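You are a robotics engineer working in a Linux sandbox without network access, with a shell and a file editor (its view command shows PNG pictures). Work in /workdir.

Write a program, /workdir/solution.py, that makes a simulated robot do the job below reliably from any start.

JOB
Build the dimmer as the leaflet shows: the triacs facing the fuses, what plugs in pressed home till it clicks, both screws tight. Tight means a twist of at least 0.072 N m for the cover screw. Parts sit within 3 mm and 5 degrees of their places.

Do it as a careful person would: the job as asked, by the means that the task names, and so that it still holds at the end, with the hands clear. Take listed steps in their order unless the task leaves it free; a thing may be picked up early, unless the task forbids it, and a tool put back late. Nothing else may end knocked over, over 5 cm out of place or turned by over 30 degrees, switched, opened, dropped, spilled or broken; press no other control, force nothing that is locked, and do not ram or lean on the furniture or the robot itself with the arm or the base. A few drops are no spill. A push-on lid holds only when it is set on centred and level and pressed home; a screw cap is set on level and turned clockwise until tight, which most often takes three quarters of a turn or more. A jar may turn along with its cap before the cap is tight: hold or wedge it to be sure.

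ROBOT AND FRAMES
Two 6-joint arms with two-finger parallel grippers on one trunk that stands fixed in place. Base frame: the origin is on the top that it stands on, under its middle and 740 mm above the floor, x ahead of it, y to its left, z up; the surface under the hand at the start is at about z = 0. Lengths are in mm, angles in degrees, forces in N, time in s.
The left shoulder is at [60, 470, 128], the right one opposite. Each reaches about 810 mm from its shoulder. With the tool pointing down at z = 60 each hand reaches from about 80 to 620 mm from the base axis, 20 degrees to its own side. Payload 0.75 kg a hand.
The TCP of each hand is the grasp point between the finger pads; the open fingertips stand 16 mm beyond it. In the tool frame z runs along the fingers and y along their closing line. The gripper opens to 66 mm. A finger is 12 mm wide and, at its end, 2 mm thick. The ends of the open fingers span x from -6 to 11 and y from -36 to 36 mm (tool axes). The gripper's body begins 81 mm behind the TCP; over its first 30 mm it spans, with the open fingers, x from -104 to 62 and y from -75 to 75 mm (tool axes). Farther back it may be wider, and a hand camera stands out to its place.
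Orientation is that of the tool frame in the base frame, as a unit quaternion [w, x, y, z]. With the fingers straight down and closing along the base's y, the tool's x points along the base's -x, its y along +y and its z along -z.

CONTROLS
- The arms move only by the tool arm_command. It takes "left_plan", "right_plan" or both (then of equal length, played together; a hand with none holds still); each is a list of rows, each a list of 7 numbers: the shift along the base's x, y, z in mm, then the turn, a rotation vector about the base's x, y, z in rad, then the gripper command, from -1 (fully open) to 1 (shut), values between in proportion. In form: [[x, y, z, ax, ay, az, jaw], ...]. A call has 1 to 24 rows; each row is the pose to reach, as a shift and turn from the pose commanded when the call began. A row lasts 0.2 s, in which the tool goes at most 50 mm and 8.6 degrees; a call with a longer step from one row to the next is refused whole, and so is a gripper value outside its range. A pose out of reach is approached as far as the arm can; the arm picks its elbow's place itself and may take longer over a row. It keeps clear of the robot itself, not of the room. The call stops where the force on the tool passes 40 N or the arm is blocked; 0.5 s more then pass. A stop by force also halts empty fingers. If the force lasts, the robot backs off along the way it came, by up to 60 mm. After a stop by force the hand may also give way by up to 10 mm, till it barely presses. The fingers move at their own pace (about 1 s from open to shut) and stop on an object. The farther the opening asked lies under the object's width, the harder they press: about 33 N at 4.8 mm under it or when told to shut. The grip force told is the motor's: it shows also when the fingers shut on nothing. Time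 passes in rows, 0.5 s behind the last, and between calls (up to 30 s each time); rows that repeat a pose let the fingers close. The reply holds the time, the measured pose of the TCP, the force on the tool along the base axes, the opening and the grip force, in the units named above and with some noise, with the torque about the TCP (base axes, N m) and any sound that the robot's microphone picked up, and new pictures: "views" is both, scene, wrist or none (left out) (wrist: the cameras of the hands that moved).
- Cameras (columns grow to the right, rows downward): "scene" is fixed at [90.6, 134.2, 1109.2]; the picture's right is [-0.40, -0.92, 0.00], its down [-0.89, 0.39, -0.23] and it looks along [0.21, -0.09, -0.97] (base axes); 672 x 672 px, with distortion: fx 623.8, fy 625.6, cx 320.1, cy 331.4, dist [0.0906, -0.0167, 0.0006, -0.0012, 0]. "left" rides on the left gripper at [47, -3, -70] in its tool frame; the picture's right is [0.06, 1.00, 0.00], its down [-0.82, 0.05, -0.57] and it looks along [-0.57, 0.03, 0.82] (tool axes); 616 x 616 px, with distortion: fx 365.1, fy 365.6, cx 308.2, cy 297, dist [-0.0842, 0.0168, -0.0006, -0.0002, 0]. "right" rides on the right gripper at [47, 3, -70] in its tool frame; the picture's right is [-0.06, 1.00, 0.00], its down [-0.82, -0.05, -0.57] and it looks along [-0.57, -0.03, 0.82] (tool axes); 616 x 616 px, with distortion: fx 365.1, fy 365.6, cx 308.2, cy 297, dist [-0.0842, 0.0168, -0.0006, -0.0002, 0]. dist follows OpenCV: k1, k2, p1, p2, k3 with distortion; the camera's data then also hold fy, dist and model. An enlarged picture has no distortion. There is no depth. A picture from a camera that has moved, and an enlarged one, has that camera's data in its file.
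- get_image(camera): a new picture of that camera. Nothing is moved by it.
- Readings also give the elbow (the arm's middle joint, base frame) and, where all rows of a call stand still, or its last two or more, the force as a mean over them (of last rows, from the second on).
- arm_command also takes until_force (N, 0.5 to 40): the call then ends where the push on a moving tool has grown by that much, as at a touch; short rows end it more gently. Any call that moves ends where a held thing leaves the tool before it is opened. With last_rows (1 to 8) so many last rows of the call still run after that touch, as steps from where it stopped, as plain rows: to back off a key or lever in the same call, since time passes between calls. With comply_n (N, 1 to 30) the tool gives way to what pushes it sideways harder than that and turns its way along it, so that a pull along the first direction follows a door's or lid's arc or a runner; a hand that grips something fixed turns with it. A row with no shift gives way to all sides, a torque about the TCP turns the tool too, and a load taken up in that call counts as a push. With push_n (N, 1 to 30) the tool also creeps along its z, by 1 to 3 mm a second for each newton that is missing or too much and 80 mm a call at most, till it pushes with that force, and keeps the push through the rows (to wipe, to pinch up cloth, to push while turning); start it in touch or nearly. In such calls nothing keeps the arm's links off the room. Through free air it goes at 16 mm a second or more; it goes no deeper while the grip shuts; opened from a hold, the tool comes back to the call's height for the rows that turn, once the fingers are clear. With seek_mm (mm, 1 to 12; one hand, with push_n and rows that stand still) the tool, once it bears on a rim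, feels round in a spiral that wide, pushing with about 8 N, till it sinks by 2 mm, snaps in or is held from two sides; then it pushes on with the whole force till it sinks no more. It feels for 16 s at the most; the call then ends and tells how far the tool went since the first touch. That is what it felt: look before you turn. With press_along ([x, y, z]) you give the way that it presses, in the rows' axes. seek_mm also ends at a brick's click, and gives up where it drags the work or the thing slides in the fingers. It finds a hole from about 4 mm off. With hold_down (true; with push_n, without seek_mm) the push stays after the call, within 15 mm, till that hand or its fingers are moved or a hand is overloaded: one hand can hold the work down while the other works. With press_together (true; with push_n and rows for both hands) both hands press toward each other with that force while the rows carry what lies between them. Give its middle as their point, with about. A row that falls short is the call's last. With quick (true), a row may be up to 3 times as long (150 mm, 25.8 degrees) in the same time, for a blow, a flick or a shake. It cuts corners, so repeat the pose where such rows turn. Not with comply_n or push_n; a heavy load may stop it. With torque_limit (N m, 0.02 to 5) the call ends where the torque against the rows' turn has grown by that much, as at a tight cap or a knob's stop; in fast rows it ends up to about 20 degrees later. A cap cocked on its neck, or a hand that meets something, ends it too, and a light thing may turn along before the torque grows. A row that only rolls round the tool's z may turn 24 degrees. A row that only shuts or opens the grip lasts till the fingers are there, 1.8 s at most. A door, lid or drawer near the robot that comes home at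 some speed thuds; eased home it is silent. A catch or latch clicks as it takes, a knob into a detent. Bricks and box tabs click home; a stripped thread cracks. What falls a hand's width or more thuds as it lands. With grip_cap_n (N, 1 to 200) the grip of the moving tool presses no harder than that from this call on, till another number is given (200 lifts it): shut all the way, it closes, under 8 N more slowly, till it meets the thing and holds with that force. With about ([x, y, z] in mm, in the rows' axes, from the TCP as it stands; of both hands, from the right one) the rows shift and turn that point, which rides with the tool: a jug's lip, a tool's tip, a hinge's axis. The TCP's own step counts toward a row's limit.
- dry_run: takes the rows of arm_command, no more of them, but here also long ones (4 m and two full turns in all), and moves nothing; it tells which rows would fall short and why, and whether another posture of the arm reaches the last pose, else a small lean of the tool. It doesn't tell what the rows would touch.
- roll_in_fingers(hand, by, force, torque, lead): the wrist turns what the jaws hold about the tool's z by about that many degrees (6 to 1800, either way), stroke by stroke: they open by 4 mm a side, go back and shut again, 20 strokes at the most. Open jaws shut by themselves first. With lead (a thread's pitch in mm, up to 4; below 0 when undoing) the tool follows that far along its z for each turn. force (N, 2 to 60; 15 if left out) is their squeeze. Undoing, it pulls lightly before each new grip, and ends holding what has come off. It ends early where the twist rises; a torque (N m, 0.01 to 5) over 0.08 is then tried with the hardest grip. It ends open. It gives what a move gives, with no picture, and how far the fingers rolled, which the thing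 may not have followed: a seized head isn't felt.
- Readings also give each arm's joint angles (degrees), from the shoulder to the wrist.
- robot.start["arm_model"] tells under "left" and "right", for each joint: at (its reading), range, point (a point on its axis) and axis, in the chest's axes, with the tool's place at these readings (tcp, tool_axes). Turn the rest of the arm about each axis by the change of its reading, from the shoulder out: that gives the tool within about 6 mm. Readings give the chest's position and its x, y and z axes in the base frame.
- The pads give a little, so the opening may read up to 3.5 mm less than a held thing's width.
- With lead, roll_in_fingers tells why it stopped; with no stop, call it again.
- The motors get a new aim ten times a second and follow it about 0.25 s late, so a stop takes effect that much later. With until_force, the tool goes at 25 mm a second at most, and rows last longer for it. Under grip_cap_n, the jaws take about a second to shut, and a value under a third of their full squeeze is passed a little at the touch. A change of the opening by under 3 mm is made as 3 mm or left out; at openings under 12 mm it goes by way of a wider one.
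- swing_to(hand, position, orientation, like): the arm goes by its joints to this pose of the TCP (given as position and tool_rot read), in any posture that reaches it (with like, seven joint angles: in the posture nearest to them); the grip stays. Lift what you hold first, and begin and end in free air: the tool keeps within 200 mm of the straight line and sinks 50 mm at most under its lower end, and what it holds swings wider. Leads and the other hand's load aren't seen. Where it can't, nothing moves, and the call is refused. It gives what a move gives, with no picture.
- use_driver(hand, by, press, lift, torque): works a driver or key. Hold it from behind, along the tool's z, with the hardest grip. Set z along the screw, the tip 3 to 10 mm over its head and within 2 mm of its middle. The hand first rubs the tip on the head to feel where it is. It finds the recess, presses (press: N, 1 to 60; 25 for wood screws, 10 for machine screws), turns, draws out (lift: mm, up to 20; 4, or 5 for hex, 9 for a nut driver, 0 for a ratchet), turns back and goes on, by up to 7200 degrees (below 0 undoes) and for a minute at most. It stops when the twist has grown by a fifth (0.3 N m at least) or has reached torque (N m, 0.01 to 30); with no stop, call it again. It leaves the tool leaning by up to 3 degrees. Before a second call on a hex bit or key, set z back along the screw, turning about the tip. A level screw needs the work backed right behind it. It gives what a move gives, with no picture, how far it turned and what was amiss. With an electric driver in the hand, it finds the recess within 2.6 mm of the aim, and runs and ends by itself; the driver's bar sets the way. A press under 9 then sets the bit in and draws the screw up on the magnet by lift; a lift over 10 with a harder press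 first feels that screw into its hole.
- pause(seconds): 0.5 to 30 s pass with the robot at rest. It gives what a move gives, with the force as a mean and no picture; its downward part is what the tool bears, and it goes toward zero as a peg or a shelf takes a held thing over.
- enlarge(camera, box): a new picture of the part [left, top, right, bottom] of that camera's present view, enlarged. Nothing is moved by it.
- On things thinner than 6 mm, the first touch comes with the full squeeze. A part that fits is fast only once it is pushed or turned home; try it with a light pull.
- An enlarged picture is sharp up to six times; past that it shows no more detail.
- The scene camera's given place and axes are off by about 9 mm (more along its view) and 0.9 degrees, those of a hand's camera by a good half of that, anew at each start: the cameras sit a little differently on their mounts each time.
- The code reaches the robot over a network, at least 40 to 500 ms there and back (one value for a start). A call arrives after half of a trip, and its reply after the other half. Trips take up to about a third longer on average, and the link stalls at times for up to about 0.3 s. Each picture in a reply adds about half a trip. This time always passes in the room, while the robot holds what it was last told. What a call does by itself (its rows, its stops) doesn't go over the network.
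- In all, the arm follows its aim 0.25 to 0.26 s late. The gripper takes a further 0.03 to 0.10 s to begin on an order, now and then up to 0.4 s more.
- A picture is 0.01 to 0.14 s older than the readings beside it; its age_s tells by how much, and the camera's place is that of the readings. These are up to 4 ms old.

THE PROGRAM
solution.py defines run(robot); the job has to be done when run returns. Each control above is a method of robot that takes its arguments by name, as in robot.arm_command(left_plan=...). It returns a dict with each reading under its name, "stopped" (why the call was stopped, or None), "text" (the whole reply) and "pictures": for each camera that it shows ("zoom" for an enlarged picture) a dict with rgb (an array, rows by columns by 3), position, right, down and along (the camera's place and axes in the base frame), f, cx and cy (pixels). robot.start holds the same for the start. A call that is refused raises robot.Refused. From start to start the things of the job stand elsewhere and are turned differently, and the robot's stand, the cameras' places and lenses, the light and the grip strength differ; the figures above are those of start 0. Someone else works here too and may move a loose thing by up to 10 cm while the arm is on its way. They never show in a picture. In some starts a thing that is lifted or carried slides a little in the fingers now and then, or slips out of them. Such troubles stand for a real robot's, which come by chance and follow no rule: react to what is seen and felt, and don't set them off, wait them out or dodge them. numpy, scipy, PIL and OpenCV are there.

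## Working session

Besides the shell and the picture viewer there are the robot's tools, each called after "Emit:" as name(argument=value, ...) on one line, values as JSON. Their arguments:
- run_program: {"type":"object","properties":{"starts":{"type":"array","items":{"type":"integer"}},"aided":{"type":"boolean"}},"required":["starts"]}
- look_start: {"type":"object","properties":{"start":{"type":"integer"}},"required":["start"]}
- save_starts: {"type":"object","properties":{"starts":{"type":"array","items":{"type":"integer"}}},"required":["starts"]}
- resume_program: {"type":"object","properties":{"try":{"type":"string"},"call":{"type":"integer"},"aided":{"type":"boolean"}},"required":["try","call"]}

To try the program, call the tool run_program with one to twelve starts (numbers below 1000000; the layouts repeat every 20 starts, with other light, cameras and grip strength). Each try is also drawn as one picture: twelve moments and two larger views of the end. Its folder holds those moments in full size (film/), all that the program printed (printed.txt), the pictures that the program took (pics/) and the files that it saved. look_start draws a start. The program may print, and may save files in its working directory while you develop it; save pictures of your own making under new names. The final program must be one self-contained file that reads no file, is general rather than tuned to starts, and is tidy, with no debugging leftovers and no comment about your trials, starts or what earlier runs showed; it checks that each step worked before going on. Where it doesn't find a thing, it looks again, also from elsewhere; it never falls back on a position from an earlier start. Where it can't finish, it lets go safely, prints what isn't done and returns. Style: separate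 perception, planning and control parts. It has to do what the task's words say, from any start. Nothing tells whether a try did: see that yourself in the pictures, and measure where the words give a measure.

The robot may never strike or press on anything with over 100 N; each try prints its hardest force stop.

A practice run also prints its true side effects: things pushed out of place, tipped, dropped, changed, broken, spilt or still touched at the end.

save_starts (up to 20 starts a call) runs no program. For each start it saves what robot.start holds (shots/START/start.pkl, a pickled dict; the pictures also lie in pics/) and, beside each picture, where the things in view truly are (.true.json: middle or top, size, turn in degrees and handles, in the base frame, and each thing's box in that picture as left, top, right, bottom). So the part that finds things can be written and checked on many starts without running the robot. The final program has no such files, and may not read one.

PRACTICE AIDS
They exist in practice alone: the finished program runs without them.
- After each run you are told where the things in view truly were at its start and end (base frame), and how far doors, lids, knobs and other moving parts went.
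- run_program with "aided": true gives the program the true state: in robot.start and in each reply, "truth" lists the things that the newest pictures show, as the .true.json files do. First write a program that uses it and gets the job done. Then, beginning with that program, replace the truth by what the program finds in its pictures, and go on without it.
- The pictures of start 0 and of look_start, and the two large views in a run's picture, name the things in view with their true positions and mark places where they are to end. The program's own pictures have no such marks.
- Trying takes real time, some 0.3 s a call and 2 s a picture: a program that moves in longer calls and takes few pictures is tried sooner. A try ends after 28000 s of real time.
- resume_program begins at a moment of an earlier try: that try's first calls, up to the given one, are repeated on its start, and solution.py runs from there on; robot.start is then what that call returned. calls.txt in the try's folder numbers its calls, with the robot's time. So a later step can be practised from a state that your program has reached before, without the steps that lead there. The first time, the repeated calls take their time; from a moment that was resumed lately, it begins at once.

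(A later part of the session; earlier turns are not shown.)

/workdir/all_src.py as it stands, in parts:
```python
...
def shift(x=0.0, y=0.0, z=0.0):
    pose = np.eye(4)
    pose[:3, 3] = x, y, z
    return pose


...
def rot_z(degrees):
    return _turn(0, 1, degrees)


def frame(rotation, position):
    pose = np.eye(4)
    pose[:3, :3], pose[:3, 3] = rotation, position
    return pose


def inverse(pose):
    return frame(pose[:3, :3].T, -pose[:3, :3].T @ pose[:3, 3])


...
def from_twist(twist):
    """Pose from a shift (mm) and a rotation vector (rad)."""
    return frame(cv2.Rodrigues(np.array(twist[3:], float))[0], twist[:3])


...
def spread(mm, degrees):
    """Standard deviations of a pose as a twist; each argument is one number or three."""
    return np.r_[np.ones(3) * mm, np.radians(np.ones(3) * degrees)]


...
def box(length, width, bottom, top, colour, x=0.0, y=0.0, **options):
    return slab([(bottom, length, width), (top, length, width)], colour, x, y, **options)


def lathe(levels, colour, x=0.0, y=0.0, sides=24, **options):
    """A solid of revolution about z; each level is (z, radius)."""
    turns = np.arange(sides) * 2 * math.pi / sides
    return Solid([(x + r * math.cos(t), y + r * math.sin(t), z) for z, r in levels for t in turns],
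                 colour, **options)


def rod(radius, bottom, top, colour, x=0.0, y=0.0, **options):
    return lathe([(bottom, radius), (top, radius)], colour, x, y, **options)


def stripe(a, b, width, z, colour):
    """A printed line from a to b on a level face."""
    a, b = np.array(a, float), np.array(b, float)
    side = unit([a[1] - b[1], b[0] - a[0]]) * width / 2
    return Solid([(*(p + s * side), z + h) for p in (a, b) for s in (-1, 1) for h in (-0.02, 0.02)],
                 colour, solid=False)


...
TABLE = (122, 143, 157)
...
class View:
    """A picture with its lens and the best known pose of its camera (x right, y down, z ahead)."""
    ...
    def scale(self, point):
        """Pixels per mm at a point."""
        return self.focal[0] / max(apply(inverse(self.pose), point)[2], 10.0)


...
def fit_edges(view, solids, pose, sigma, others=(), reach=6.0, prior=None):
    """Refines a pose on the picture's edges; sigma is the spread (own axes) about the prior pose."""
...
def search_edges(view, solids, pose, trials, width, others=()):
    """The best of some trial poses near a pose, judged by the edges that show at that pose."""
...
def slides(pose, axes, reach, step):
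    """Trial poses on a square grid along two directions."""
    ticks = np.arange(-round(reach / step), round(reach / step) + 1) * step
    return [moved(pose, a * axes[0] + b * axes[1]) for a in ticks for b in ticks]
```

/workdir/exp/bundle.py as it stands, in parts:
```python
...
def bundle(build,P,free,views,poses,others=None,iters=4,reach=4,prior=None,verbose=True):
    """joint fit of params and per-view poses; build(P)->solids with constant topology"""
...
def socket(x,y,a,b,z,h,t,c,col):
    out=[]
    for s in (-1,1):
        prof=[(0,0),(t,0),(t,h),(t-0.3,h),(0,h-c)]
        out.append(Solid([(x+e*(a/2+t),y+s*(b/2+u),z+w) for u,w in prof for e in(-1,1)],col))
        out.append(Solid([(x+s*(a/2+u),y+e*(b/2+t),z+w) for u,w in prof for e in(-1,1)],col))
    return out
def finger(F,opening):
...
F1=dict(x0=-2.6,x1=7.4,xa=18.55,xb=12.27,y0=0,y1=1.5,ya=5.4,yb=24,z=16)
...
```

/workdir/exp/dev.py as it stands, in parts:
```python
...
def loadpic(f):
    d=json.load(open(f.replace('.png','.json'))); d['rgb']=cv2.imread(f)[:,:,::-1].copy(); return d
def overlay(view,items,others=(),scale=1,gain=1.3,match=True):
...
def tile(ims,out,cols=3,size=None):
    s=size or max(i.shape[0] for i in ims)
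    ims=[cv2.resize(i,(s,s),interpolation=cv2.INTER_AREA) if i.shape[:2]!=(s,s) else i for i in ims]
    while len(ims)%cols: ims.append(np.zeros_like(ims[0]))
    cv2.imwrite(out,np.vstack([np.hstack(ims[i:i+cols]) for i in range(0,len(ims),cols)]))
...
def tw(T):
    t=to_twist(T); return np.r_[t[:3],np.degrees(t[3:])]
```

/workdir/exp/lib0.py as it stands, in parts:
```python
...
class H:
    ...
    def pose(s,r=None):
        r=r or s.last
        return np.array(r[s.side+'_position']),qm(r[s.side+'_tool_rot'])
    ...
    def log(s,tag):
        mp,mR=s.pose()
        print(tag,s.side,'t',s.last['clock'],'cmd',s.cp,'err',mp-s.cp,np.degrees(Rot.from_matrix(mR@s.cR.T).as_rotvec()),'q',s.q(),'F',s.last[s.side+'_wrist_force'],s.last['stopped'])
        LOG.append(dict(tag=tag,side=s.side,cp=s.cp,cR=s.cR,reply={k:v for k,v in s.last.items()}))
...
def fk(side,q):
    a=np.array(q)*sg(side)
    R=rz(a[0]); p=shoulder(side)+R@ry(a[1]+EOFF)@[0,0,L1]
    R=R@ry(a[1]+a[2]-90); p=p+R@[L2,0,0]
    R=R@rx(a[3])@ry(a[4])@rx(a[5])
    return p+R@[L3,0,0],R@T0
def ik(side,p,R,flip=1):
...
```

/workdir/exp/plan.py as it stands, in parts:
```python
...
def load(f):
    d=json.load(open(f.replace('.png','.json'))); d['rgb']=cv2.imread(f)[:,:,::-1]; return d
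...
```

Emit:
run_program(starts=[0,2])

```text
start 0: the program ran to its end; ended at 243 s after 102 calls; force stops 0; side effects: none; picture: runs/008_start0/film.png
truly, at the start (base frame, mm): dimmer board middle [445.0, -14.0, 31.0], turned 86.0 degrees; ring choke middle [222.0, 264.0, 7.0], turned -60.0 degrees; ring choke middle [210.0, 330.0, 7.0], turned -109.0 degrees; dimmer cover middle [462.0, 466.0, 41.0], turned -88.0 degrees; cartridge fuse middle [310.0, 454.0, 11.0], turned -84.0 degrees; triac module middle [217.0, 506.0, 9.0], turned -43.0 degrees; yellow capacitor middle [203.0, 120.0, 6.0], turned 137.0 degrees; terminal block middle [150.0, 230.0, 7.0], turned 82.0 degrees; black knob middle [282.0, -33.0, 9.0], turned 52.0 degrees; cover screw middle [398.0, 347.0, 3.0], turned 127.0 degrees; cartridge fuse middle [354.0, 459.0, 11.0], turned -84.0 degrees; triac module middle [329.0, 383.0, 9.0], turned -122.0 degrees; yellow capacitor middle [495.0, 327.0, 6.0], turned -44.0 degrees; terminal block middle [126.0, 61.0, 7.0], turned -120.0 degrees; black knob middle [299.0, 58.0, 9.0], turned -83.0 degrees; cover screw middle [484.0, 275.0, 3.0], turned 21.0 degrees
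truly, at the end (base frame, mm): dimmer board middle [445.0, -14.0, 31.0], turned 86.0 degrees; ring choke middle [222.0, 264.0, 7.0], turned -60.0 degrees; ring choke middle [210.0, 330.0, 7.0], turned -109.0 degrees; dimmer cover middle [462.0, 466.0, 41.0], turned -88.0 degrees; cartridge fuse middle [310.0, 454.0, 11.0], turned -84.0 degrees; triac module middle [217.0, 506.0, 9.0], turned -43.0 degrees; yellow capacitor middle [203.0, 120.0, 6.0], turned 137.0 degrees; terminal block middle [150.0, 230.0, 7.0], turned 82.0 degrees; black knob middle [282.0, -33.0, 9.0], turned 52.0 degrees; cover screw middle [398.0, 347.0, 3.0], turned 127.0 degrees; cartridge fuse middle [354.0, 459.0, 11.0], turned -84.0 degrees; triac module middle [329.0, 383.0, 9.0], turned -122.0 degrees; yellow capacitor middle [495.0, 327.0, 6.0], turned -44.0 degrees; terminal block middle [126.0, 61.0, 7.0], turned -120.0 degrees; black knob middle [299.0, 58.0, 9.0], turned -83.0 degrees; cover screw middle [484.0, 275.0, 3.0], turned 21.0 degrees
 right t 1.9 cmd [ 300. -470.  250.] err [ 3.5 -0.6  1.1] [0.23 0.   0.23] q [ -0.3 -21.7   0.  107.5   0.2  94.2  -0.5] F [5.3, 0.3, 1.7] None

start 2: the program ran to its end; ended at 235 s after 102 calls; force stops 0; side effects: none; picture: runs/008_start2/film.png
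truly, at the start (base frame, mm): dimmer board middle [476.0, -68.0, 31.0], turned -104.0 degrees; ring choke middle [373.0, 377.0, 7.0], turned -168.0 degrees; ring choke middle [389.0, 462.0, 7.0], turned 20.0 degrees; dimmer cover middle [495.0, 397.0, 41.0], turned -90.0 degrees; cartridge fuse middle [190.0, 463.0, 11.0], turned -125.0 degrees; triac module middle [157.0, 138.0, 9.0], turned 73.0 degrees; yellow capacitor middle [176.0, 43.0, 6.0], turned -86.0 degrees; terminal block middle [226.0, 154.0, 7.0], turned -49.0 degrees; black knob middle [338.0, -20.0, 9.0], turned 170.0 degrees; cover screw middle [301.0, -10.0, 3.0], turned 30.0 degrees; cartridge fuse middle [226.0, 438.0, 11.0], turned -125.0 degrees; triac module middle [240.0, 26.0, 9.0], turned -113.0 degrees; yellow capacitor middle [196.0, 221.0, 6.0], turned 4.0 degrees; terminal block middle [224.0, 94.0, 7.0], turned 31.0 degrees; black knob middle [151.0, -96.0, 9.0], turned 164.0 degrees; cover screw middle [369.0, 303.0, 3.0], turned -147.0 degrees
truly, at the end (base frame, mm): dimmer board middle [476.0, -68.0, 31.0], turned -104.0 degrees; ring choke middle [373.0, 377.0, 7.0], turned -168.0 degrees; ring choke middle [389.0, 462.0, 7.0], turned 20.0 degrees; dimmer cover middle [495.0, 397.0, 41.0], turned -90.0 degrees; cartridge fuse middle [190.0, 463.0, 11.0], turned -125.0 degrees; triac module middle [157.0, 138.0, 9.0], turned 73.0 degrees; yellow capacitor middle [176.0, 43.0, 6.0], turned -86.0 degrees; terminal block middle [226.0, 154.0, 7.0], turned -49.0 degrees; black knob middle [338.0, -20.0, 9.0], turned 170.0 degrees; cover screw middle [301.0, -10.0, 3.0], turned 30.0 degrees; cartridge fuse middle [226.0, 438.0, 11.0], turned -125.0 degrees; triac module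 middle [240.0, 26.0, 9.0], turned -113.0 degrees; yellow capacitor middle [196.0, 221.0, 6.0], turned 4.0 degrees; terminal block middle [224.0, 94.0, 7.0], turned 31.0 degrees; black knob middle [151.0, -96.0, 9.0], turned 164.0 degrees; cover screw middle [369.0, 303.0, 3.0], turned -147.0 degrees
 right t 1.9 cmd [ 300. -470.  250.] err [3.1 0.5 0.6] [-0.23 -0.11  0.23] q [  0.2 -21.9   0.  107.7  -0.2  94.   -0.1] F [5.4, -0.5, 1.9] None
```

```bash
cd /workdir; cat > /tmp/an.py <<'E'
from lib0 import *
import glob
for f in sorted(glob.glob('runs/008*/log.pkl')):
  Lg=pickle.load(open(f,'rb'))
  for name in ['none','A','B','C','D']:
    E=[]
    for e in Lg:
        if e['tag']==name:
            r=e['reply']; q=np.delete(r['left_joint angles'],2)
            E.append(np.r_[np.array(r['left_position'])-e['cp'],q-ik('left',e['cp'],e['cR'])])
    E=np.array(E); print(name,'mean',E.mean(0),'sd',E.std(0))
E
./py /tmp/an.py
```

```text
none mean [-1.44  1.86 -4.57  0.13  0.38  0.37 -0.36  0.08  0.22] sd [1.65 1.53 5.49 0.1  0.68 0.38 0.2  0.21 0.2 ]
A mean [-1.55  1.82 -2.73  0.13  0.02  0.51 -0.38 -0.02  0.2 ] sd [0.53 0.51 1.53 0.09 0.19 0.11 0.06 0.13 0.15]
B mean [-1.52  1.94 -3.68  0.16  0.17  0.48 -0.48 -0.05  0.31] sd [0.4  0.48 0.61 0.06 0.14 0.13 0.06 0.08 0.12]
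C mean [-1.76  1.45 -3.51  0.2   0.11  0.54 -0.39 -0.11  0.25] sd [0.53 0.64 0.93 0.09 0.16 0.16 0.05 0.1  0.08]
D mean [-2.09  1.56 -3.24  0.23  0.04  0.6  -0.42 -0.09  0.41] sd [0.52 0.33 0.63 0.06 0.09 0.14 0.06 0.12 0.2 ]
none mean [-3.8   3.38 -5.25  0.07  0.03  1.03 -0.12 -0.02  0.08] sd [1.72 2.22 6.32 0.16 0.77 0.45 0.16 0.25 0.2 ]
A mean [-2.81  1.92 -4.52  0.13  0.12  0.78 -0.1  -0.15  0.1 ] sd [0.58 0.6  1.53 0.07 0.24 0.16 0.09 0.09 0.2 ]
B mean [-2.53  1.67 -5.37  0.13  0.23  0.75 -0.12 -0.25  0.02] sd [0.83 0.8  0.48 0.13 0.12 0.14 0.07 0.14 0.18]
C mean [-2.77  1.84 -5.51  0.11  0.2   0.81 -0.06 -0.25  0.03] sd [0.54 0.72 0.74 0.09 0.12 0.16 0.07 0.14 0.1 ]
D mean [-2.69  1.91 -5.18  0.12  0.22  0.73 -0.13 -0.1   0.04] sd [0.69 0.59 0.77 0.11 0.11 0.08 0.06 0.12 0.24]
```

```bash
cd /workdir
cat >> exp/bundle.py <<'E'
PCB=(48,96,58);TRACE=(66,135,80);IVORY=(185,175,150);BLACK=(28,28,28);BLUE=(45,85,155);STEEL=(175,172,172)
D0=dict(w=178,d=126,t=1.6,tx=47,ty=46,ta=26.8,tb=18.8,th=6.5,tt=1.7,ra=28.8,rb=20.8,rh=6.5,c1=-28,c2=-50,ca=26.8,cb=11.8,ch=5,
 fw=30,fd=26,fh=28,fy=3,px=47,py=12,pr=4.7,ph=19,pc=3,pt=3.1,qy=-50,qh=13,qw=14,qr=3,qt=62,qb=19,hx=80,hr=6,tw=2.6,
 a1=26,a2=69,a3=76,b1=45.5,b2=-50.4,kx=14.5,ky=-20,kh=15,kw=8,kl=6,ex=20.6,eh=13)
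def board(P):
    t=P['t']; S=[box(P['w'],P['d'],0,t,PCB),box(P['fw'],P['fd'],1,P['fh'],BLUE,0,P['fy'])]
    S+=socket(0,P['ty'],P['ra'],P['rb'],t,P['rh'],P['tt'],2,BLACK)
    for y in (P['c1'],P['c2']): S+=socket(0,y,P['ca'],P['cb'],t,P['ch'],P['tt'],2,BLACK)
    for s in (-1,1):
        S+=socket(s*P['tx'],P['ty'],P['ta'],P['tb'],t,P['th'],P['tt'],2,IVORY)
        S+=[lathe([(1,P['pr']),(P['ph']-P['pc'],P['pr']),(P['ph'],P['pt'])],IVORY,s*P['px'],P['py'])]
        S+=[box(P['qw'],P['qw'],1,P['qh'],(45,85,65),s*P['px'],P['qy']),rod(P['qr'],1,P['qt'],(150,150,150),s*P['px'],P['qy']),rod(4,1,P['qb'],(150,150,150),s*P['px'],P['qy'])]
        S+=[rod(P['hr'],t-.02,t+.02,TABLE,s*P['hx'],0,solid=False)]
        for a,b in [((P['a1'],-12),(P['a1'],4)),((P['a2'],20),(P['a2'],33)),((P['a3'],-58),(P['a3'],-30)),((18,P['b1']),(30,P['b1'])),((18,P['b2']),(36,P['b2']))]:
            S.append(stripe((s*a[0],a[1]),(s*b[0],b[1]),P['tw'],t,TRACE))
        for e in (-1,1):
            S+=[box(P['kl'],2*P['kw'],1,P['kh'],STEEL,s*P['px']+e*P['kx'],P['ky'],fit=False),box(1.5,8,1,P['eh'],STEEL,s*P['px']+e*P['ex'],P['ky'],fit=False)]
    return S
BEIGE=(185,178,155)
C0=dict(w=196,d=144,h=58,hx=80,hr=3,kx=47,ky=-50,kr=4.5,bl=84,bw=10,bb=71,bt=81,lx=37,lw=10,by=0,v0=22,v1=67,vy=25,vs=6,vw=2)
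def cover(P):
    h=P['h']; S=[box(P['w'],P['d'],0,h,BEIGE),box(P['bl'],P['bw'],P['bb'],P['bt'],BLACK,0,P['by'])]
    for s in (-1,1):
        S+=[box(P['lw'],P['lw'],h-1,P['bb']+1,BLACK,s*P['lx'],P['by'])]
        S+=[rod(P['hr'],h-.02,h+.02,BLACK,s*P['hx'],0,solid=False),rod(P['kr'],h-.02,h+.02,BLACK,s*P['kx'],P['ky'],solid=False)]
        S+=[stripe((s*P['v0'],P['vy']+k*P['vs']),(s*P['v1'],P['vy']+k*P['vs']),P['vw'],h,BLACK) for k in range(5)]
    return S
def coarse(v,S,p,ot=(),re=30,angs=(-4,-2,0,2,4),dzs=(-20,-10,0,10,20)):
    sc0=v.scale(p[:3,3])
    for re,stp in ((re,re/10),(re/5,re/20)):
        tr=[t@shift(0,0,dz)@rot_z(a) for t in slides(p,np.eye(3),re,stp) for a in angs for dz in dzs]
        p,sc=search_edges(v,S,p,tr,max(2,stp*sc0),ot); dzs=(-5,0,5)
    f=fit_edges(v,S,p,spread(20,4),ot,reach=max(8,4*sc0)); return fit_edges(v,S,f.pose,spread(20,4),ot,reach=6)
import lib0
X0L=from_twist([47.42,-2.8,-69.68,-0.49,-0.46,1.46])
def start0view(pic):
    "left view of start 0 with the calibration applied"
    v=View(pic); T=v.pose@inverse(X0L); q=lib0.ik('left',T[:3,3],T[:3,:3])+[-0.2,-0.23,-0.22,1.76,2.17,1.9]
    p,R=lib0.fk('left',q); T=frame(R,p); v.pose=T@from_twist([-0.33,-0.15,11.37,0.004,0.006,0])@X0L
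    return v,[(finger(F1,66),v.pose@inverse(X0L)@from_twist([1.35,-0.11,-10.13,*np.radians([-0.13,0.56,0.53])]))]
E
cat > /tmp/f.py <<'E'
from bundle import *
V=[start0view(loadpic(f)) for f in [f'runs/003_start0/pics/0{k}_left.png' for k in (11,13,15)]+[f'runs/006_start0/pics/0{k}_zoom.png' for k in ('05',10,15,20)]]
views=[a for a,b in V]; others=[b for a,b in V]
S=board(D0); poses=[]
p0=shift(445,-14,0)@rot_z(86)
for v,o in V:
    f=coarse(v,S,p0,o,re=12,angs=(-1,0,1),dzs=(-4,0,4)); print(f.quality,tw(inverse(p0)@f.pose)); poses.append(f.pose)
v=View(loadpic('runs/002_start0/pics/009_zoom.png')); views.append(v); others.append([]); poses.append(coarse(v,S,shift(429,-16,0)@rot_z(85.4),re=5).pose)
P,poses=bundle(board,D0,[k for k in D0 if k not in('w','pc','kx','ky','kh','kw','kl','ex','eh')],views,poses,others,reach=6,iters=6)
for p in poses: print(tw(inverse(p0)@p))
tile([overlay(views[k],[(board(P),poses[k])],others[k]) for k in (0,1,4,5)],'/tmp/a.png',2)
E
./py /tmp/f.py
```

```text
0.8322222222222222 [-6.97  6.67  3.37 -0.25  0.26 -0.37]
0.7477777777777778 [-6.56  7.93  1.3  -0.37  0.24 -0.36]
0.7111111111111111 [-6.62  9.27  1.54 -0.17  0.26 -0.39]
0.4177545691906005 [-6.95  6.66 -0.09 -1.24 -0.66 -0.17]
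0.6133828996282528 [-5.78  7.51  1.75 -0.15  0.09 -0.25]
0.4122222222222222 [-7.76  7.86  0.95 -1.45  0.45 -0.43]
0.79 [-6.29  7.92  1.12 -0.29  0.32 -0.48]
q [0.85 0.87 0.88 0.69 0.87 0.68 0.93 0.86]
{'d': (125.47, 0.18), 't': (1.56, 0.11), 'tx': (47.07, 0.05), 'ty': (45.97, 0.09), 'ta': (26.63, 0.09), 'tb': (18.62, 0.07), 'th': (5.26, 0.05), 'tt': (1.98, 0.04), 'ra': (28.71, 0.14), 'rb': (20.57, 0.12), 'rh': (4.99, 0.07), 'c1': (-28.06, 0.11), 'c2': (-50.09, 0.12), 'ca': (26.69, 0.18), 'cb': (11.64, 0.13), 'ch': (3.94, 0.1), 'fw': (29.81, 0.23), 'fd': (26.69, 0.18), 'fh': (27.21, 0.16), 'fy': (2.83, 0.12), 'px': (47.0, 0.06), 'py': (11.9, 0.13), 'pr': (4.54, 0.06), 'ph': (17.66, 0.16), 'pt': (2.94, 0.06), 'qy': (-50.29, 0.15), 'qh': (14.23, 0.17), 'qw': (13.57, 0.15), 'qr': (2.96, 0.1), 'qt': (63.37, 0.63), 'qb': (21.24, 0.21), 'hx': (79.97, 0.09), 'hr': (5.91, 0.07), 'tw': (2.72, 0.05), 'a1': (26.05, 0.09), 'a2': (69.05, 0.06), 'a3': (76.14, 0.07), 'b1': (45.83, 0.11), 'b2': (-50.28, 0.12)}
[-7.02  6.83  3.67 -0.36  0.06 -0.34]
[-6.57  8.11  1.86 -0.15  0.01 -0.37]
[-6.48  9.29  2.07 -0.17  0.02 -0.38]
[-6.62  7.71  1.77 -0.25  0.27 -0.32]
[-5.81  7.75  2.11 -0.23  0.24 -0.29]
[-6.73  8.58  1.81 -0.17  0.09 -0.35]
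[-6.04  8.25  1.91 -0.22  0.02 -0.33]
[-3.47 14.74 -3.1   0.38 -0.43 -0.48]
```

```bash
cd /workdir && ls -la && ls src exp runs && wc -l src/* exp/*.py && nproc && free -g
```

```text
total 72
drwxr-xr-x  8 agent agent  4096 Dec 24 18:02 .
drwxr-xr-x 22 root  root   4096 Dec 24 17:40 ..
-rw-r--r--  1 agent agent 17666 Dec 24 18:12 all_src.py
drwxr-xr-x  2 agent agent  4096 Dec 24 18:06 exp
-rw-r--r--  1 agent agent   623 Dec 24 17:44 mosaic.py
drwxr-xr-x  2 agent agent  4096 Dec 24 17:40 pics
-rwxr-xr-x  1 agent agent    79 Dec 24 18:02 py
drwxr-xr-x 12 agent agent  4096 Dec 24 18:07 runs
drwxr-xr-x 22 agent agent  4096 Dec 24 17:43 shots
-rw-r--r--  1 agent agent  4909 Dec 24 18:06 solution.py
drwxr-xr-x  2 agent agent  4096 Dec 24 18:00 src
drwxr-xr-x  3 agent agent  4096 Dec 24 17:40 start0
exp:
bundle.py
dev.py
e1.py
e2.py
e3.py
e4.py
e5.py
e6.py
lib0.py
plan.py

runs:
002_start0
003_start0
004_start0
005_start0
006_start0
007_start0
007_start2
007_start9
008_start0
008_start2

src:
a_geometry.py
b_solids.py
c_models.py
d_fitting.py
  116 src/a_geometry.py
   90 src/b_solids.py
    2 src/c_models.py
  194 src/d_fitting.py
  109 exp/bundle.py
   26 exp/dev.py
   10 exp/e1.py
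   13 exp/e2.py
   30 exp/e3.py
   30 exp/e4.py
   13 exp/e5.py
   14 exp/e6.py
   83 exp/lib0.py
   31 exp/plan.py
  761 total
2
               total        used        free      shared  buff/cache   available
Mem:               3           0           3           0           0           3
Swap:              0           0           0
```

```bash
cd /workdir && cat src/a_geometry.py src/b_solids.py src/c_models.py src/d_fitting.py
```

```text
import itertools
import math

import cv2
import numpy as np
from scipy.optimize import least_squares
from scipy.spatial import ConvexHull
from scipy.spatial.transform import Rotation


# ======================================================================================
# Geometry: poses are 4x4 matrices, lengths mm, angles degrees unless named otherwise
# ======================================================================================

UP = np.array([0.0, 0.0, 1.0])


def shift(x=0.0, y=0.0, z=0.0):
    pose = np.eye(4)
    pose[:3, 3] = x, y, z
    return pose


def _turn(i, j, degrees):
    pose = np.eye(4)
    c, s = math.cos(math.radians(degrees)), math.sin(math.radians(degrees))
    pose[i, i], pose[i, j], pose[j, i], pose[j, j] = c, -s, s, c
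    return pose


def rot_x(degrees):
    return _turn(1, 2, degrees)


def rot_y(degrees):
    return _turn(2, 0, degrees)


def rot_z(degrees):
    return _turn(0, 1, degrees)


def frame(rotation, position):
    pose = np.eye(4)
    pose[:3, :3], pose[:3, 3] = rotation, position
    return pose


def inverse(pose):
    return frame(pose[:3, :3].T, -pose[:3, :3].T @ pose[:3, 3])


def apply(pose, points):
    return np.asarray(points, float) @ pose[:3, :3].T + pose[:3, 3]


def from_twist(twist):
    """Pose from a shift (mm) and a rotation vector (rad)."""
    return frame(cv2.Rodrigues(np.array(twist[3:], float))[0], twist[:3])


def to_twist(pose):
    return np.r_[pose[:3, 3], Rotation.from_matrix(pose[:3, :3]).as_rotvec()]


def moved(pose, offset):
    """The pose shifted along the axes of its parent frame."""
    return shift(*offset) @ pose


def turned(pose, rotation, pivot):
    """The pose turned about a point, both given in its parent frame."""
    return shift(*pivot) @ rotation @ shift(*-np.asarray(pivot, float)) @ pose


def blend(a, b, share):
    turn = Rotation.from_matrix(b[:3, :3] @ a[:3, :3].T).as_rotvec()
    return frame(cv2.Rodrigues(turn * share)[0] @ a[:3, :3], a[:3, 3] + share * (b[:3, 3] - a[:3, 3]))


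def gap(a, b):
    """Distance and angle between two poses."""
    twist = to_twist(inverse(a) @ b)
    return norm(twist[:3]), math.degrees(norm(twist[3:]))


def norm(vector):
    return float(np.linalg.norm(vector))


def unit(vector):
    return np.asarray(vector, float) / (norm(vector) + 1e-12)


def angle_between(a, b):
    return math.degrees(math.acos(np.clip(unit(a) @ unit(b), -1.0, 1.0)))


def heading(vector):
    return math.degrees(math.atan2(vector[1], vector[0]))


def wrap(degrees):
    return (degrees + 180.0) % 360.0 - 180.0


def aligning(a, b):
    """The smallest rotation that takes direction a to direction b."""
    axis = unit(np.cross(unit(a), unit(b)))
    return from_twist(np.r_[0, 0, 0, axis * math.radians(angle_between(a, b))])


def spread(mm, degrees):
    """Standard deviations of a pose as a twist; each argument is one number or three."""
    return np.r_[np.ones(3) * mm, np.radians(np.ones(3) * degrees)]


# ======================================================================================
# Shapes: every thing is a union of coloured convex solids
# ======================================================================================

class Solid:
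    """A convex solid with its face planes and edges.

    `fit` says whether its edges are exact enough to measure a pose by; `solid` whether it is an obstacle.
    """

    def __init__(self, points, colour, fit=True, solid=True, crease=35.0):
        self.points = np.asarray(points, float)
        self.colour, self.fit, self.solid = np.array(colour, float), fit, solid
        hull = ConvexHull(self.points)
        _, first = np.unique(np.round(hull.equations, 5) + 0.0, axis=0, return_index=True)
        self.planes = hull.equations[first]
        self.centre = (self.points.min(0) + self.points.max(0)) / 2
        self.radius = np.linalg.norm(self.points - self.centre, axis=1).max()
        edges = []
        for i, others in enumerate(hull.neighbors):
            for k, j in enumerate(others):
                a, b = hull.equations[i, :3], hull.equations[j, :3]
                if i < j and a @ b < 1 - 1e-7:
                    p, q = self.points[np.delete(hull.simplices[i], k)]
                    edges.append(np.r_[p, q, a, b, a @ b < math.cos(math.radians(crease))])
        self.edges = np.array(edges)

    def placed(self, pose):
        return Solid(apply(pose, self.points), self.colour, self.fit, self.solid)


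def slab(levels, colour, x=0.0, y=0.0, **options):
    """A solid of rectangular section; each level is (z, length along x, width along y)."""
    return Solid([(x + i * a / 2, y + j * b / 2, z) for z, a, b in levels for i in (-1, 1) for j in (-1, 1)],
                 colour, **options)


def box(length, width, bottom, top, colour, x=0.0, y=0.0, **options):
    return slab([(bottom, length, width), (top, length, width)], colour, x, y, **options)


def lathe(levels, colour, x=0.0, y=0.0, sides=24, **options):
    """A solid of revolution about z; each level is (z, radius)."""
    turns = np.arange(sides) * 2 * math.pi / sides
    return Solid([(x + r * math.cos(t), y + r * math.sin(t), z) for z, r in levels for t in turns],
                 colour, **options)


def rod(radius, bottom, top, colour, x=0.0, y=0.0, **options):
    return lathe([(bottom, radius), (top, radius)], colour, x, y, **options)


def stripe(a, b, width, z, colour):
    """A printed line from a to b on a level face."""
    a, b = np.array(a, float), np.array(b, float)
    side = unit([a[1] - b[1], b[0] - a[0]]) * width / 2
    return Solid([(*(p + s * side), z + h) for p in (a, b) for s in (-1, 1) for h in (-0.02, 0.02)],
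                 colour, solid=False)


def cast(origin, rays, scene):
    """Depth, colour and owner (index into the scene, -1 for none) of what each unit ray meets first.

    The scene is a list of (solids, pose).
    """
    depth = np.full(len(rays), np.inf)
    colour = np.tile(np.array(TABLE, float), (len(rays), 1))
    owner = np.full(len(rays), -1)
    for index, (solids, pose) in enumerate(scene):
        start, ways = apply(inverse(pose), origin), rays @ pose[:3, :3]
        for solid in solids:
            to_centre = solid.centre - start
            along = ways @ to_centre
            near = np.flatnonzero(to_centre @ to_centre - along ** 2 < solid.radius ** 2)
            if not len(near):
                continue
            height = solid.planes[:, :3] @ start + solid.planes[:, 3]
            slope = ways[near] @ solid.planes[:, :3].T
            slope[np.abs(slope) < 1e-9] = 1e-9
            reach = -height / slope
            entries = np.where(slope < 0, reach, -np.inf)
            face = entries.argmax(1)
            enter = entries.max(1)
            hit = (enter < np.where(slope > 0, reach, np.inf).min(1)) & (enter > 0) & (enter < depth[near])
            rise = solid.planes[face[hit], :3] @ pose[2, :3]
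            depth[near[hit]], owner[near[hit]] = enter[hit], index
            colour[near[hit]] = solid.colour * (0.62 + 0.38 * np.clip(rise, -0.4, 1.0))[:, None]
    return depth, colour, owner


TABLE = (122, 143, 157)

# ======================================================================================
# Perception, part 1: pictures, and the pose of a known shape from its edges
# ======================================================================================

def tone(rgb):
    """Logarithmic colour, in which a step at an edge depends little on exposure and colour cast."""
    return np.log(np.asarray(rgb, np.float32) + 18.0)


class View:
    """A picture with its lens and the best known pose of its camera (x right, y down, z ahead)."""

    def __init__(self, picture, pose=None):
        self.rgb = np.ascontiguousarray(picture["rgb"])
        self.focal = np.array([picture["f"], picture.get("fy", picture["f"])], float)
        self.centre = np.array([picture["cx"], picture["cy"]], float) - 0.5
        self.dist = np.array(picture.get("dist", np.zeros(5)), float)
        axes = np.array([picture["right"], picture["down"], picture["along"]], float).T
        self.told_pose = frame(Rotation.from_matrix(axes).as_matrix(), picture["position"])
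        self.pose = self.told_pose if pose is None else pose
        self.size = np.array(self.rgb.shape[1::-1])
        self._tones = {}

    def tones(self, blur):
        if blur not in self._tones:
            self._tones[blur] = cv2.GaussianBlur(tone(self.rgb), (0, 0), blur)
        return self._tones[blur]

    def project(self, points):
        local = apply(inverse(self.pose), points)
        plane = np.clip(local[..., :2] / np.maximum(local[..., 2:], 1.0), -2.0, 2.0)
        x, y = plane[..., 0], plane[..., 1]
        k1, k2, p1, p2, k3 = self.dist
        r2 = np.minimum(x * x + y * y, 1.6)
        gain = 1 + r2 * (k1 + r2 * (k2 + r2 * k3))
        bent = np.stack([x * gain + 2 * p1 * x * y + p2 * (r2 + 2 * x * x),
                         y * gain + p1 * (r2 + 2 * y * y) + 2 * p2 * x * y], -1)
        return bent * self.focal + self.centre

    def rays(self, pixels):
        plane = (np.asarray(pixels, float).reshape(-1, 1, 2) - self.centre) / self.focal
        if self.dist.any():
            plane = cv2.undistortPoints(plane, np.eye(3), self.dist)
        rays = np.c_[plane[:, 0], np.ones(len(plane))] @ self.pose[:3, :3].T
        return rays / np.linalg.norm(rays, axis=1, keepdims=True)

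    def on_level(self, pixels, z):
        """Where the rays through the pixels meet the level plane at height z."""
        rays = self.rays(pixels)
        return self.pose[:3, 3] + rays * ((z - self.pose[2, 3]) / np.minimum(rays[:, 2:], -1e-3))

    def contains(self, pixels, margin=0.0):
        return ((pixels >= margin) & (pixels <= self.size - 1 - margin)).all(-1)

    def scale(self, point):
        """Pixels per mm at a point."""
        return self.focal[0] / max(apply(inverse(self.pose), point)[2], 10.0)


def sample(image, pixels):
    """Bilinear samples of an image at an array of pixel positions with two leading axes."""
    pixels = pixels.astype(np.float32)
    return cv2.remap(image, pixels[..., 0], pixels[..., 1], cv2.INTER_LINEAR, borderMode=cv2.BORDER_REPLICATE)


class Outline:
    """Points on the visible edges of a shape, each with the colour step that is expected across it."""

    def __init__(self, view, solids, pose, others=(), spacing=6.0, limit=900):
        edges = np.vstack([solid.edges for solid in solids if solid.fit])
        eye = apply(inverse(pose), view.pose[:3, 3])
        sight = eye - (edges[:, :3] + edges[:, 3:6]) / 2
        front_a, front_b = (edges[:, 6:9] * sight).sum(1) > 0, (edges[:, 9:12] * sight).sum(1) > 0
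        edges = edges[(front_a != front_b) | (front_a & (edges[:, 12] > 0))]
        ends = view.project(apply(pose, edges[:, :6].reshape(-1, 2, 3)))
        lengths = np.minimum(np.linalg.norm(ends[:, 1] - ends[:, 0], axis=1), 1500.0)
        totals = np.r_[0.0, np.cumsum(lengths)]
        marks = np.arange(spacing / 2, totals[-1], max(spacing, totals[-1] / (4 * limit)))
        which = np.searchsorted(totals, marks, side="right") - 1
        share = ((marks - totals[which]) / lengths[which])[:, None]
        self.ways = edges[which, 3:6] - edges[which, :3]
        self.points = edges[which, :3] + share * self.ways
        self.ways /= np.linalg.norm(self.ways, axis=1, keepdims=True)
        self.steps = np.zeros_like(self.points)
        self._keep(view.contains(view.project(apply(pose, self.points)), 4))
        if len(self.points):
            self._expect(view, solids, pose, others)
        if len(self.points) > limit:
            self._keep(np.linspace(0, len(self.points) - 1, limit).astype(int))

    def _keep(self, which):
        self.points, self.ways, self.steps = self.points[which], self.ways[which], self.steps[which]

    def _expect(self, view, solids, pose, others):
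        pixels, normals = self.seen(view, pose)
        rays = view.rays(np.vstack([pixels - 0.7 * normals, pixels + 0.7 * normals]))
        depth, colour, owner = cast(view.pose[:3, 3], rays, [(solids, pose), *others])
        depth, colour, owner = depth.reshape(2, -1), tone(colour).reshape(2, -1, 3), owner.reshape(2, -1)
        distance = np.linalg.norm(apply(pose, self.points) - view.pose[:3, 3], axis=1)
        slack = 0.6 + 3.0 * distance / view.focal[0]
        visible = ((owner == 0) & (np.abs(depth - distance) < slack)).any(0) & (depth > distance - 2 * slack).all(0)
        self.steps = colour[1] - colour[0]
        self._keep(visible & (np.linalg.norm(self.steps, axis=1) > 0.2))

    def seen(self, view, pose):
        """Pixel positions of the points and the edges' normals in the picture."""
        pixels = view.project(apply(pose, self.points))
        along = view.project(apply(pose, self.points + 0.1 * self.ways)) - pixels
        along /= np.linalg.norm(along, axis=1, keepdims=True) + 1e-12
        return pixels, along[:, ::-1] * (-1, 1)

    def agreement(self, changes):
        """How far measured colour changes (points along the last axis but one) go the expected way."""
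        size = np.linalg.norm(self.steps, axis=1)
        along = (changes * (self.steps / size[:, None])).sum(-1)
        across = np.sqrt(np.maximum((changes ** 2).sum(-1) - along ** 2, 0.0))
        return (along - 0.5 * across) / np.clip(size, 0.4, 1.0)

    def scores(self, view, poses, width):
        """Rates trial poses by the colour steps found within `width` pixels of the edges."""
        _, normals = self.seen(view, poses[len(poses) // 2])
        pixels = view.project(np.einsum("kij,nj->kni", poses[:, :3, :3], self.points) + poses[:, None, :3, 3])
        image = view.tones(max(0.7, round(0.6 * width, 1)))
        changes = sample(image, pixels + width * normals) - sample(image, pixels - width * normals)
        return np.clip(self.agreement(changes), 0.0, 0.6).mean(1) / 0.6

    def match(self, view, pose, reach):
        """For each point, the offset along its normal to the likeliest edge, and whether there is one."""
        pixels, normals = self.seen(view, pose)
        offsets = np.arange(-reach - 1.5, reach + 1.51, 0.5)
        image, tangents = view.tones(0.7), normals[:, ::-1] * (1, -1)
        line = pixels + offsets[:, None, None] * normals
        profile = sum(sample(image, line + t * tangents) for t in (-1.2, 0.0, 1.2)) / 3
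        strength = self.agreement(profile[4:] - profile[:-4])
        offsets, middle = offsets[3:-3], strength[1:-1]
        peaks = (middle >= strength[:-2]) & (middle > strength[2:]) & (middle > 0.09)
        merit = np.where(peaks, np.minimum(middle, 0.7) * np.exp(-0.5 * (offsets[:, None] / (0.7 * reach)) ** 2), 0.0)
        best, column = merit.argmax(0), np.arange(len(pixels))
        before, at, after = strength[best, column], middle[best, column], strength[best + 2, column]
        fraction = np.clip(0.5 * (after - before) / np.maximum(2 * at - before - after, 1e-6), -0.5, 0.5)
        return pixels, normals, offsets[best] + 0.5 * fraction, merit.max(0) > 0


class Fit:
    """A measured pose: `quality` is the share of edge points found, `information` its inverse covariance."""

    def __init__(self, pose, quality=0.0, count=0, information=None):
        self.pose, self.quality, self.count, self.information = pose, quality, count, information


def fit_edges(view, solids, pose, sigma, others=(), reach=6.0, prior=None):
    """Refines a pose on the picture's edges; sigma is the spread (own axes) about the prior pose."""
    prior = pose if prior is None else prior
    stiffness = np.diag(1 / np.asarray(sigma) ** 2)
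    nudges = [from_twist(row) for row in np.diag([0.01] * 3 + [1e-4] * 3)]
    result = Fit(pose)
    for stage in (reach, max(2.5, reach / 2), 2.0):
        outline = Outline(view, solids, pose, others)
        if len(outline.points) < 8:
            return Fit(pose)
        for _ in range(2):
            pixels, normals, offsets, found = outline.match(view, pose, stage)
            slopes = np.stack([((view.project(apply(pose @ nudge, outline.points)) - pixels) * normals).sum(1)
                               for nudge in nudges], 1) / ([0.01] * 3 + [1e-4] * 3)
            pull = stiffness @ to_twist(inverse(pose) @ prior)
            trust = min(1.0, 60.0 / max(found.sum(), 1)) / 0.6 ** 2
            step = np.zeros(6)
            for width in np.linspace(stage, max(0.6, stage / 4), 6):
                weights = trust * found / (1 + ((offsets - slopes @ step) / width) ** 2) ** 2
                information = slopes.T @ (slopes * weights[:, None])
                step = np.linalg.solve(information + stiffness, slopes.T @ (weights * offsets) + pull)
            pose = pose @ from_twist(step)
            good = found & (np.abs(offsets - slopes @ step) < 1.2)
            result = Fit(pose, good.mean(), int(good.sum()), information)
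    return result


def search_edges(view, solids, pose, trials, width, others=()):
    """The best of some trial poses near a pose, judged by the edges that show at that pose."""
    outline = Outline(view, solids, pose, others, limit=300)
    if len(outline.points) < 8:
        return pose, 0.0
    trials = np.array(trials)
    scores = np.concatenate([outline.scores(view, part, width)
                             for part in np.array_split(trials, 1 + len(trials) // 1500)])
    return trials[scores.argmax()], float(scores.max())


def slides(pose, axes, reach, step):
    """Trial poses on a square grid along two directions."""
    ticks = np.arange(-round(reach / step), round(reach / step) + 1) * step
    return [moved(pose, a * axes[0] + b * axes[1]) for a in ticks for b in ticks]
```

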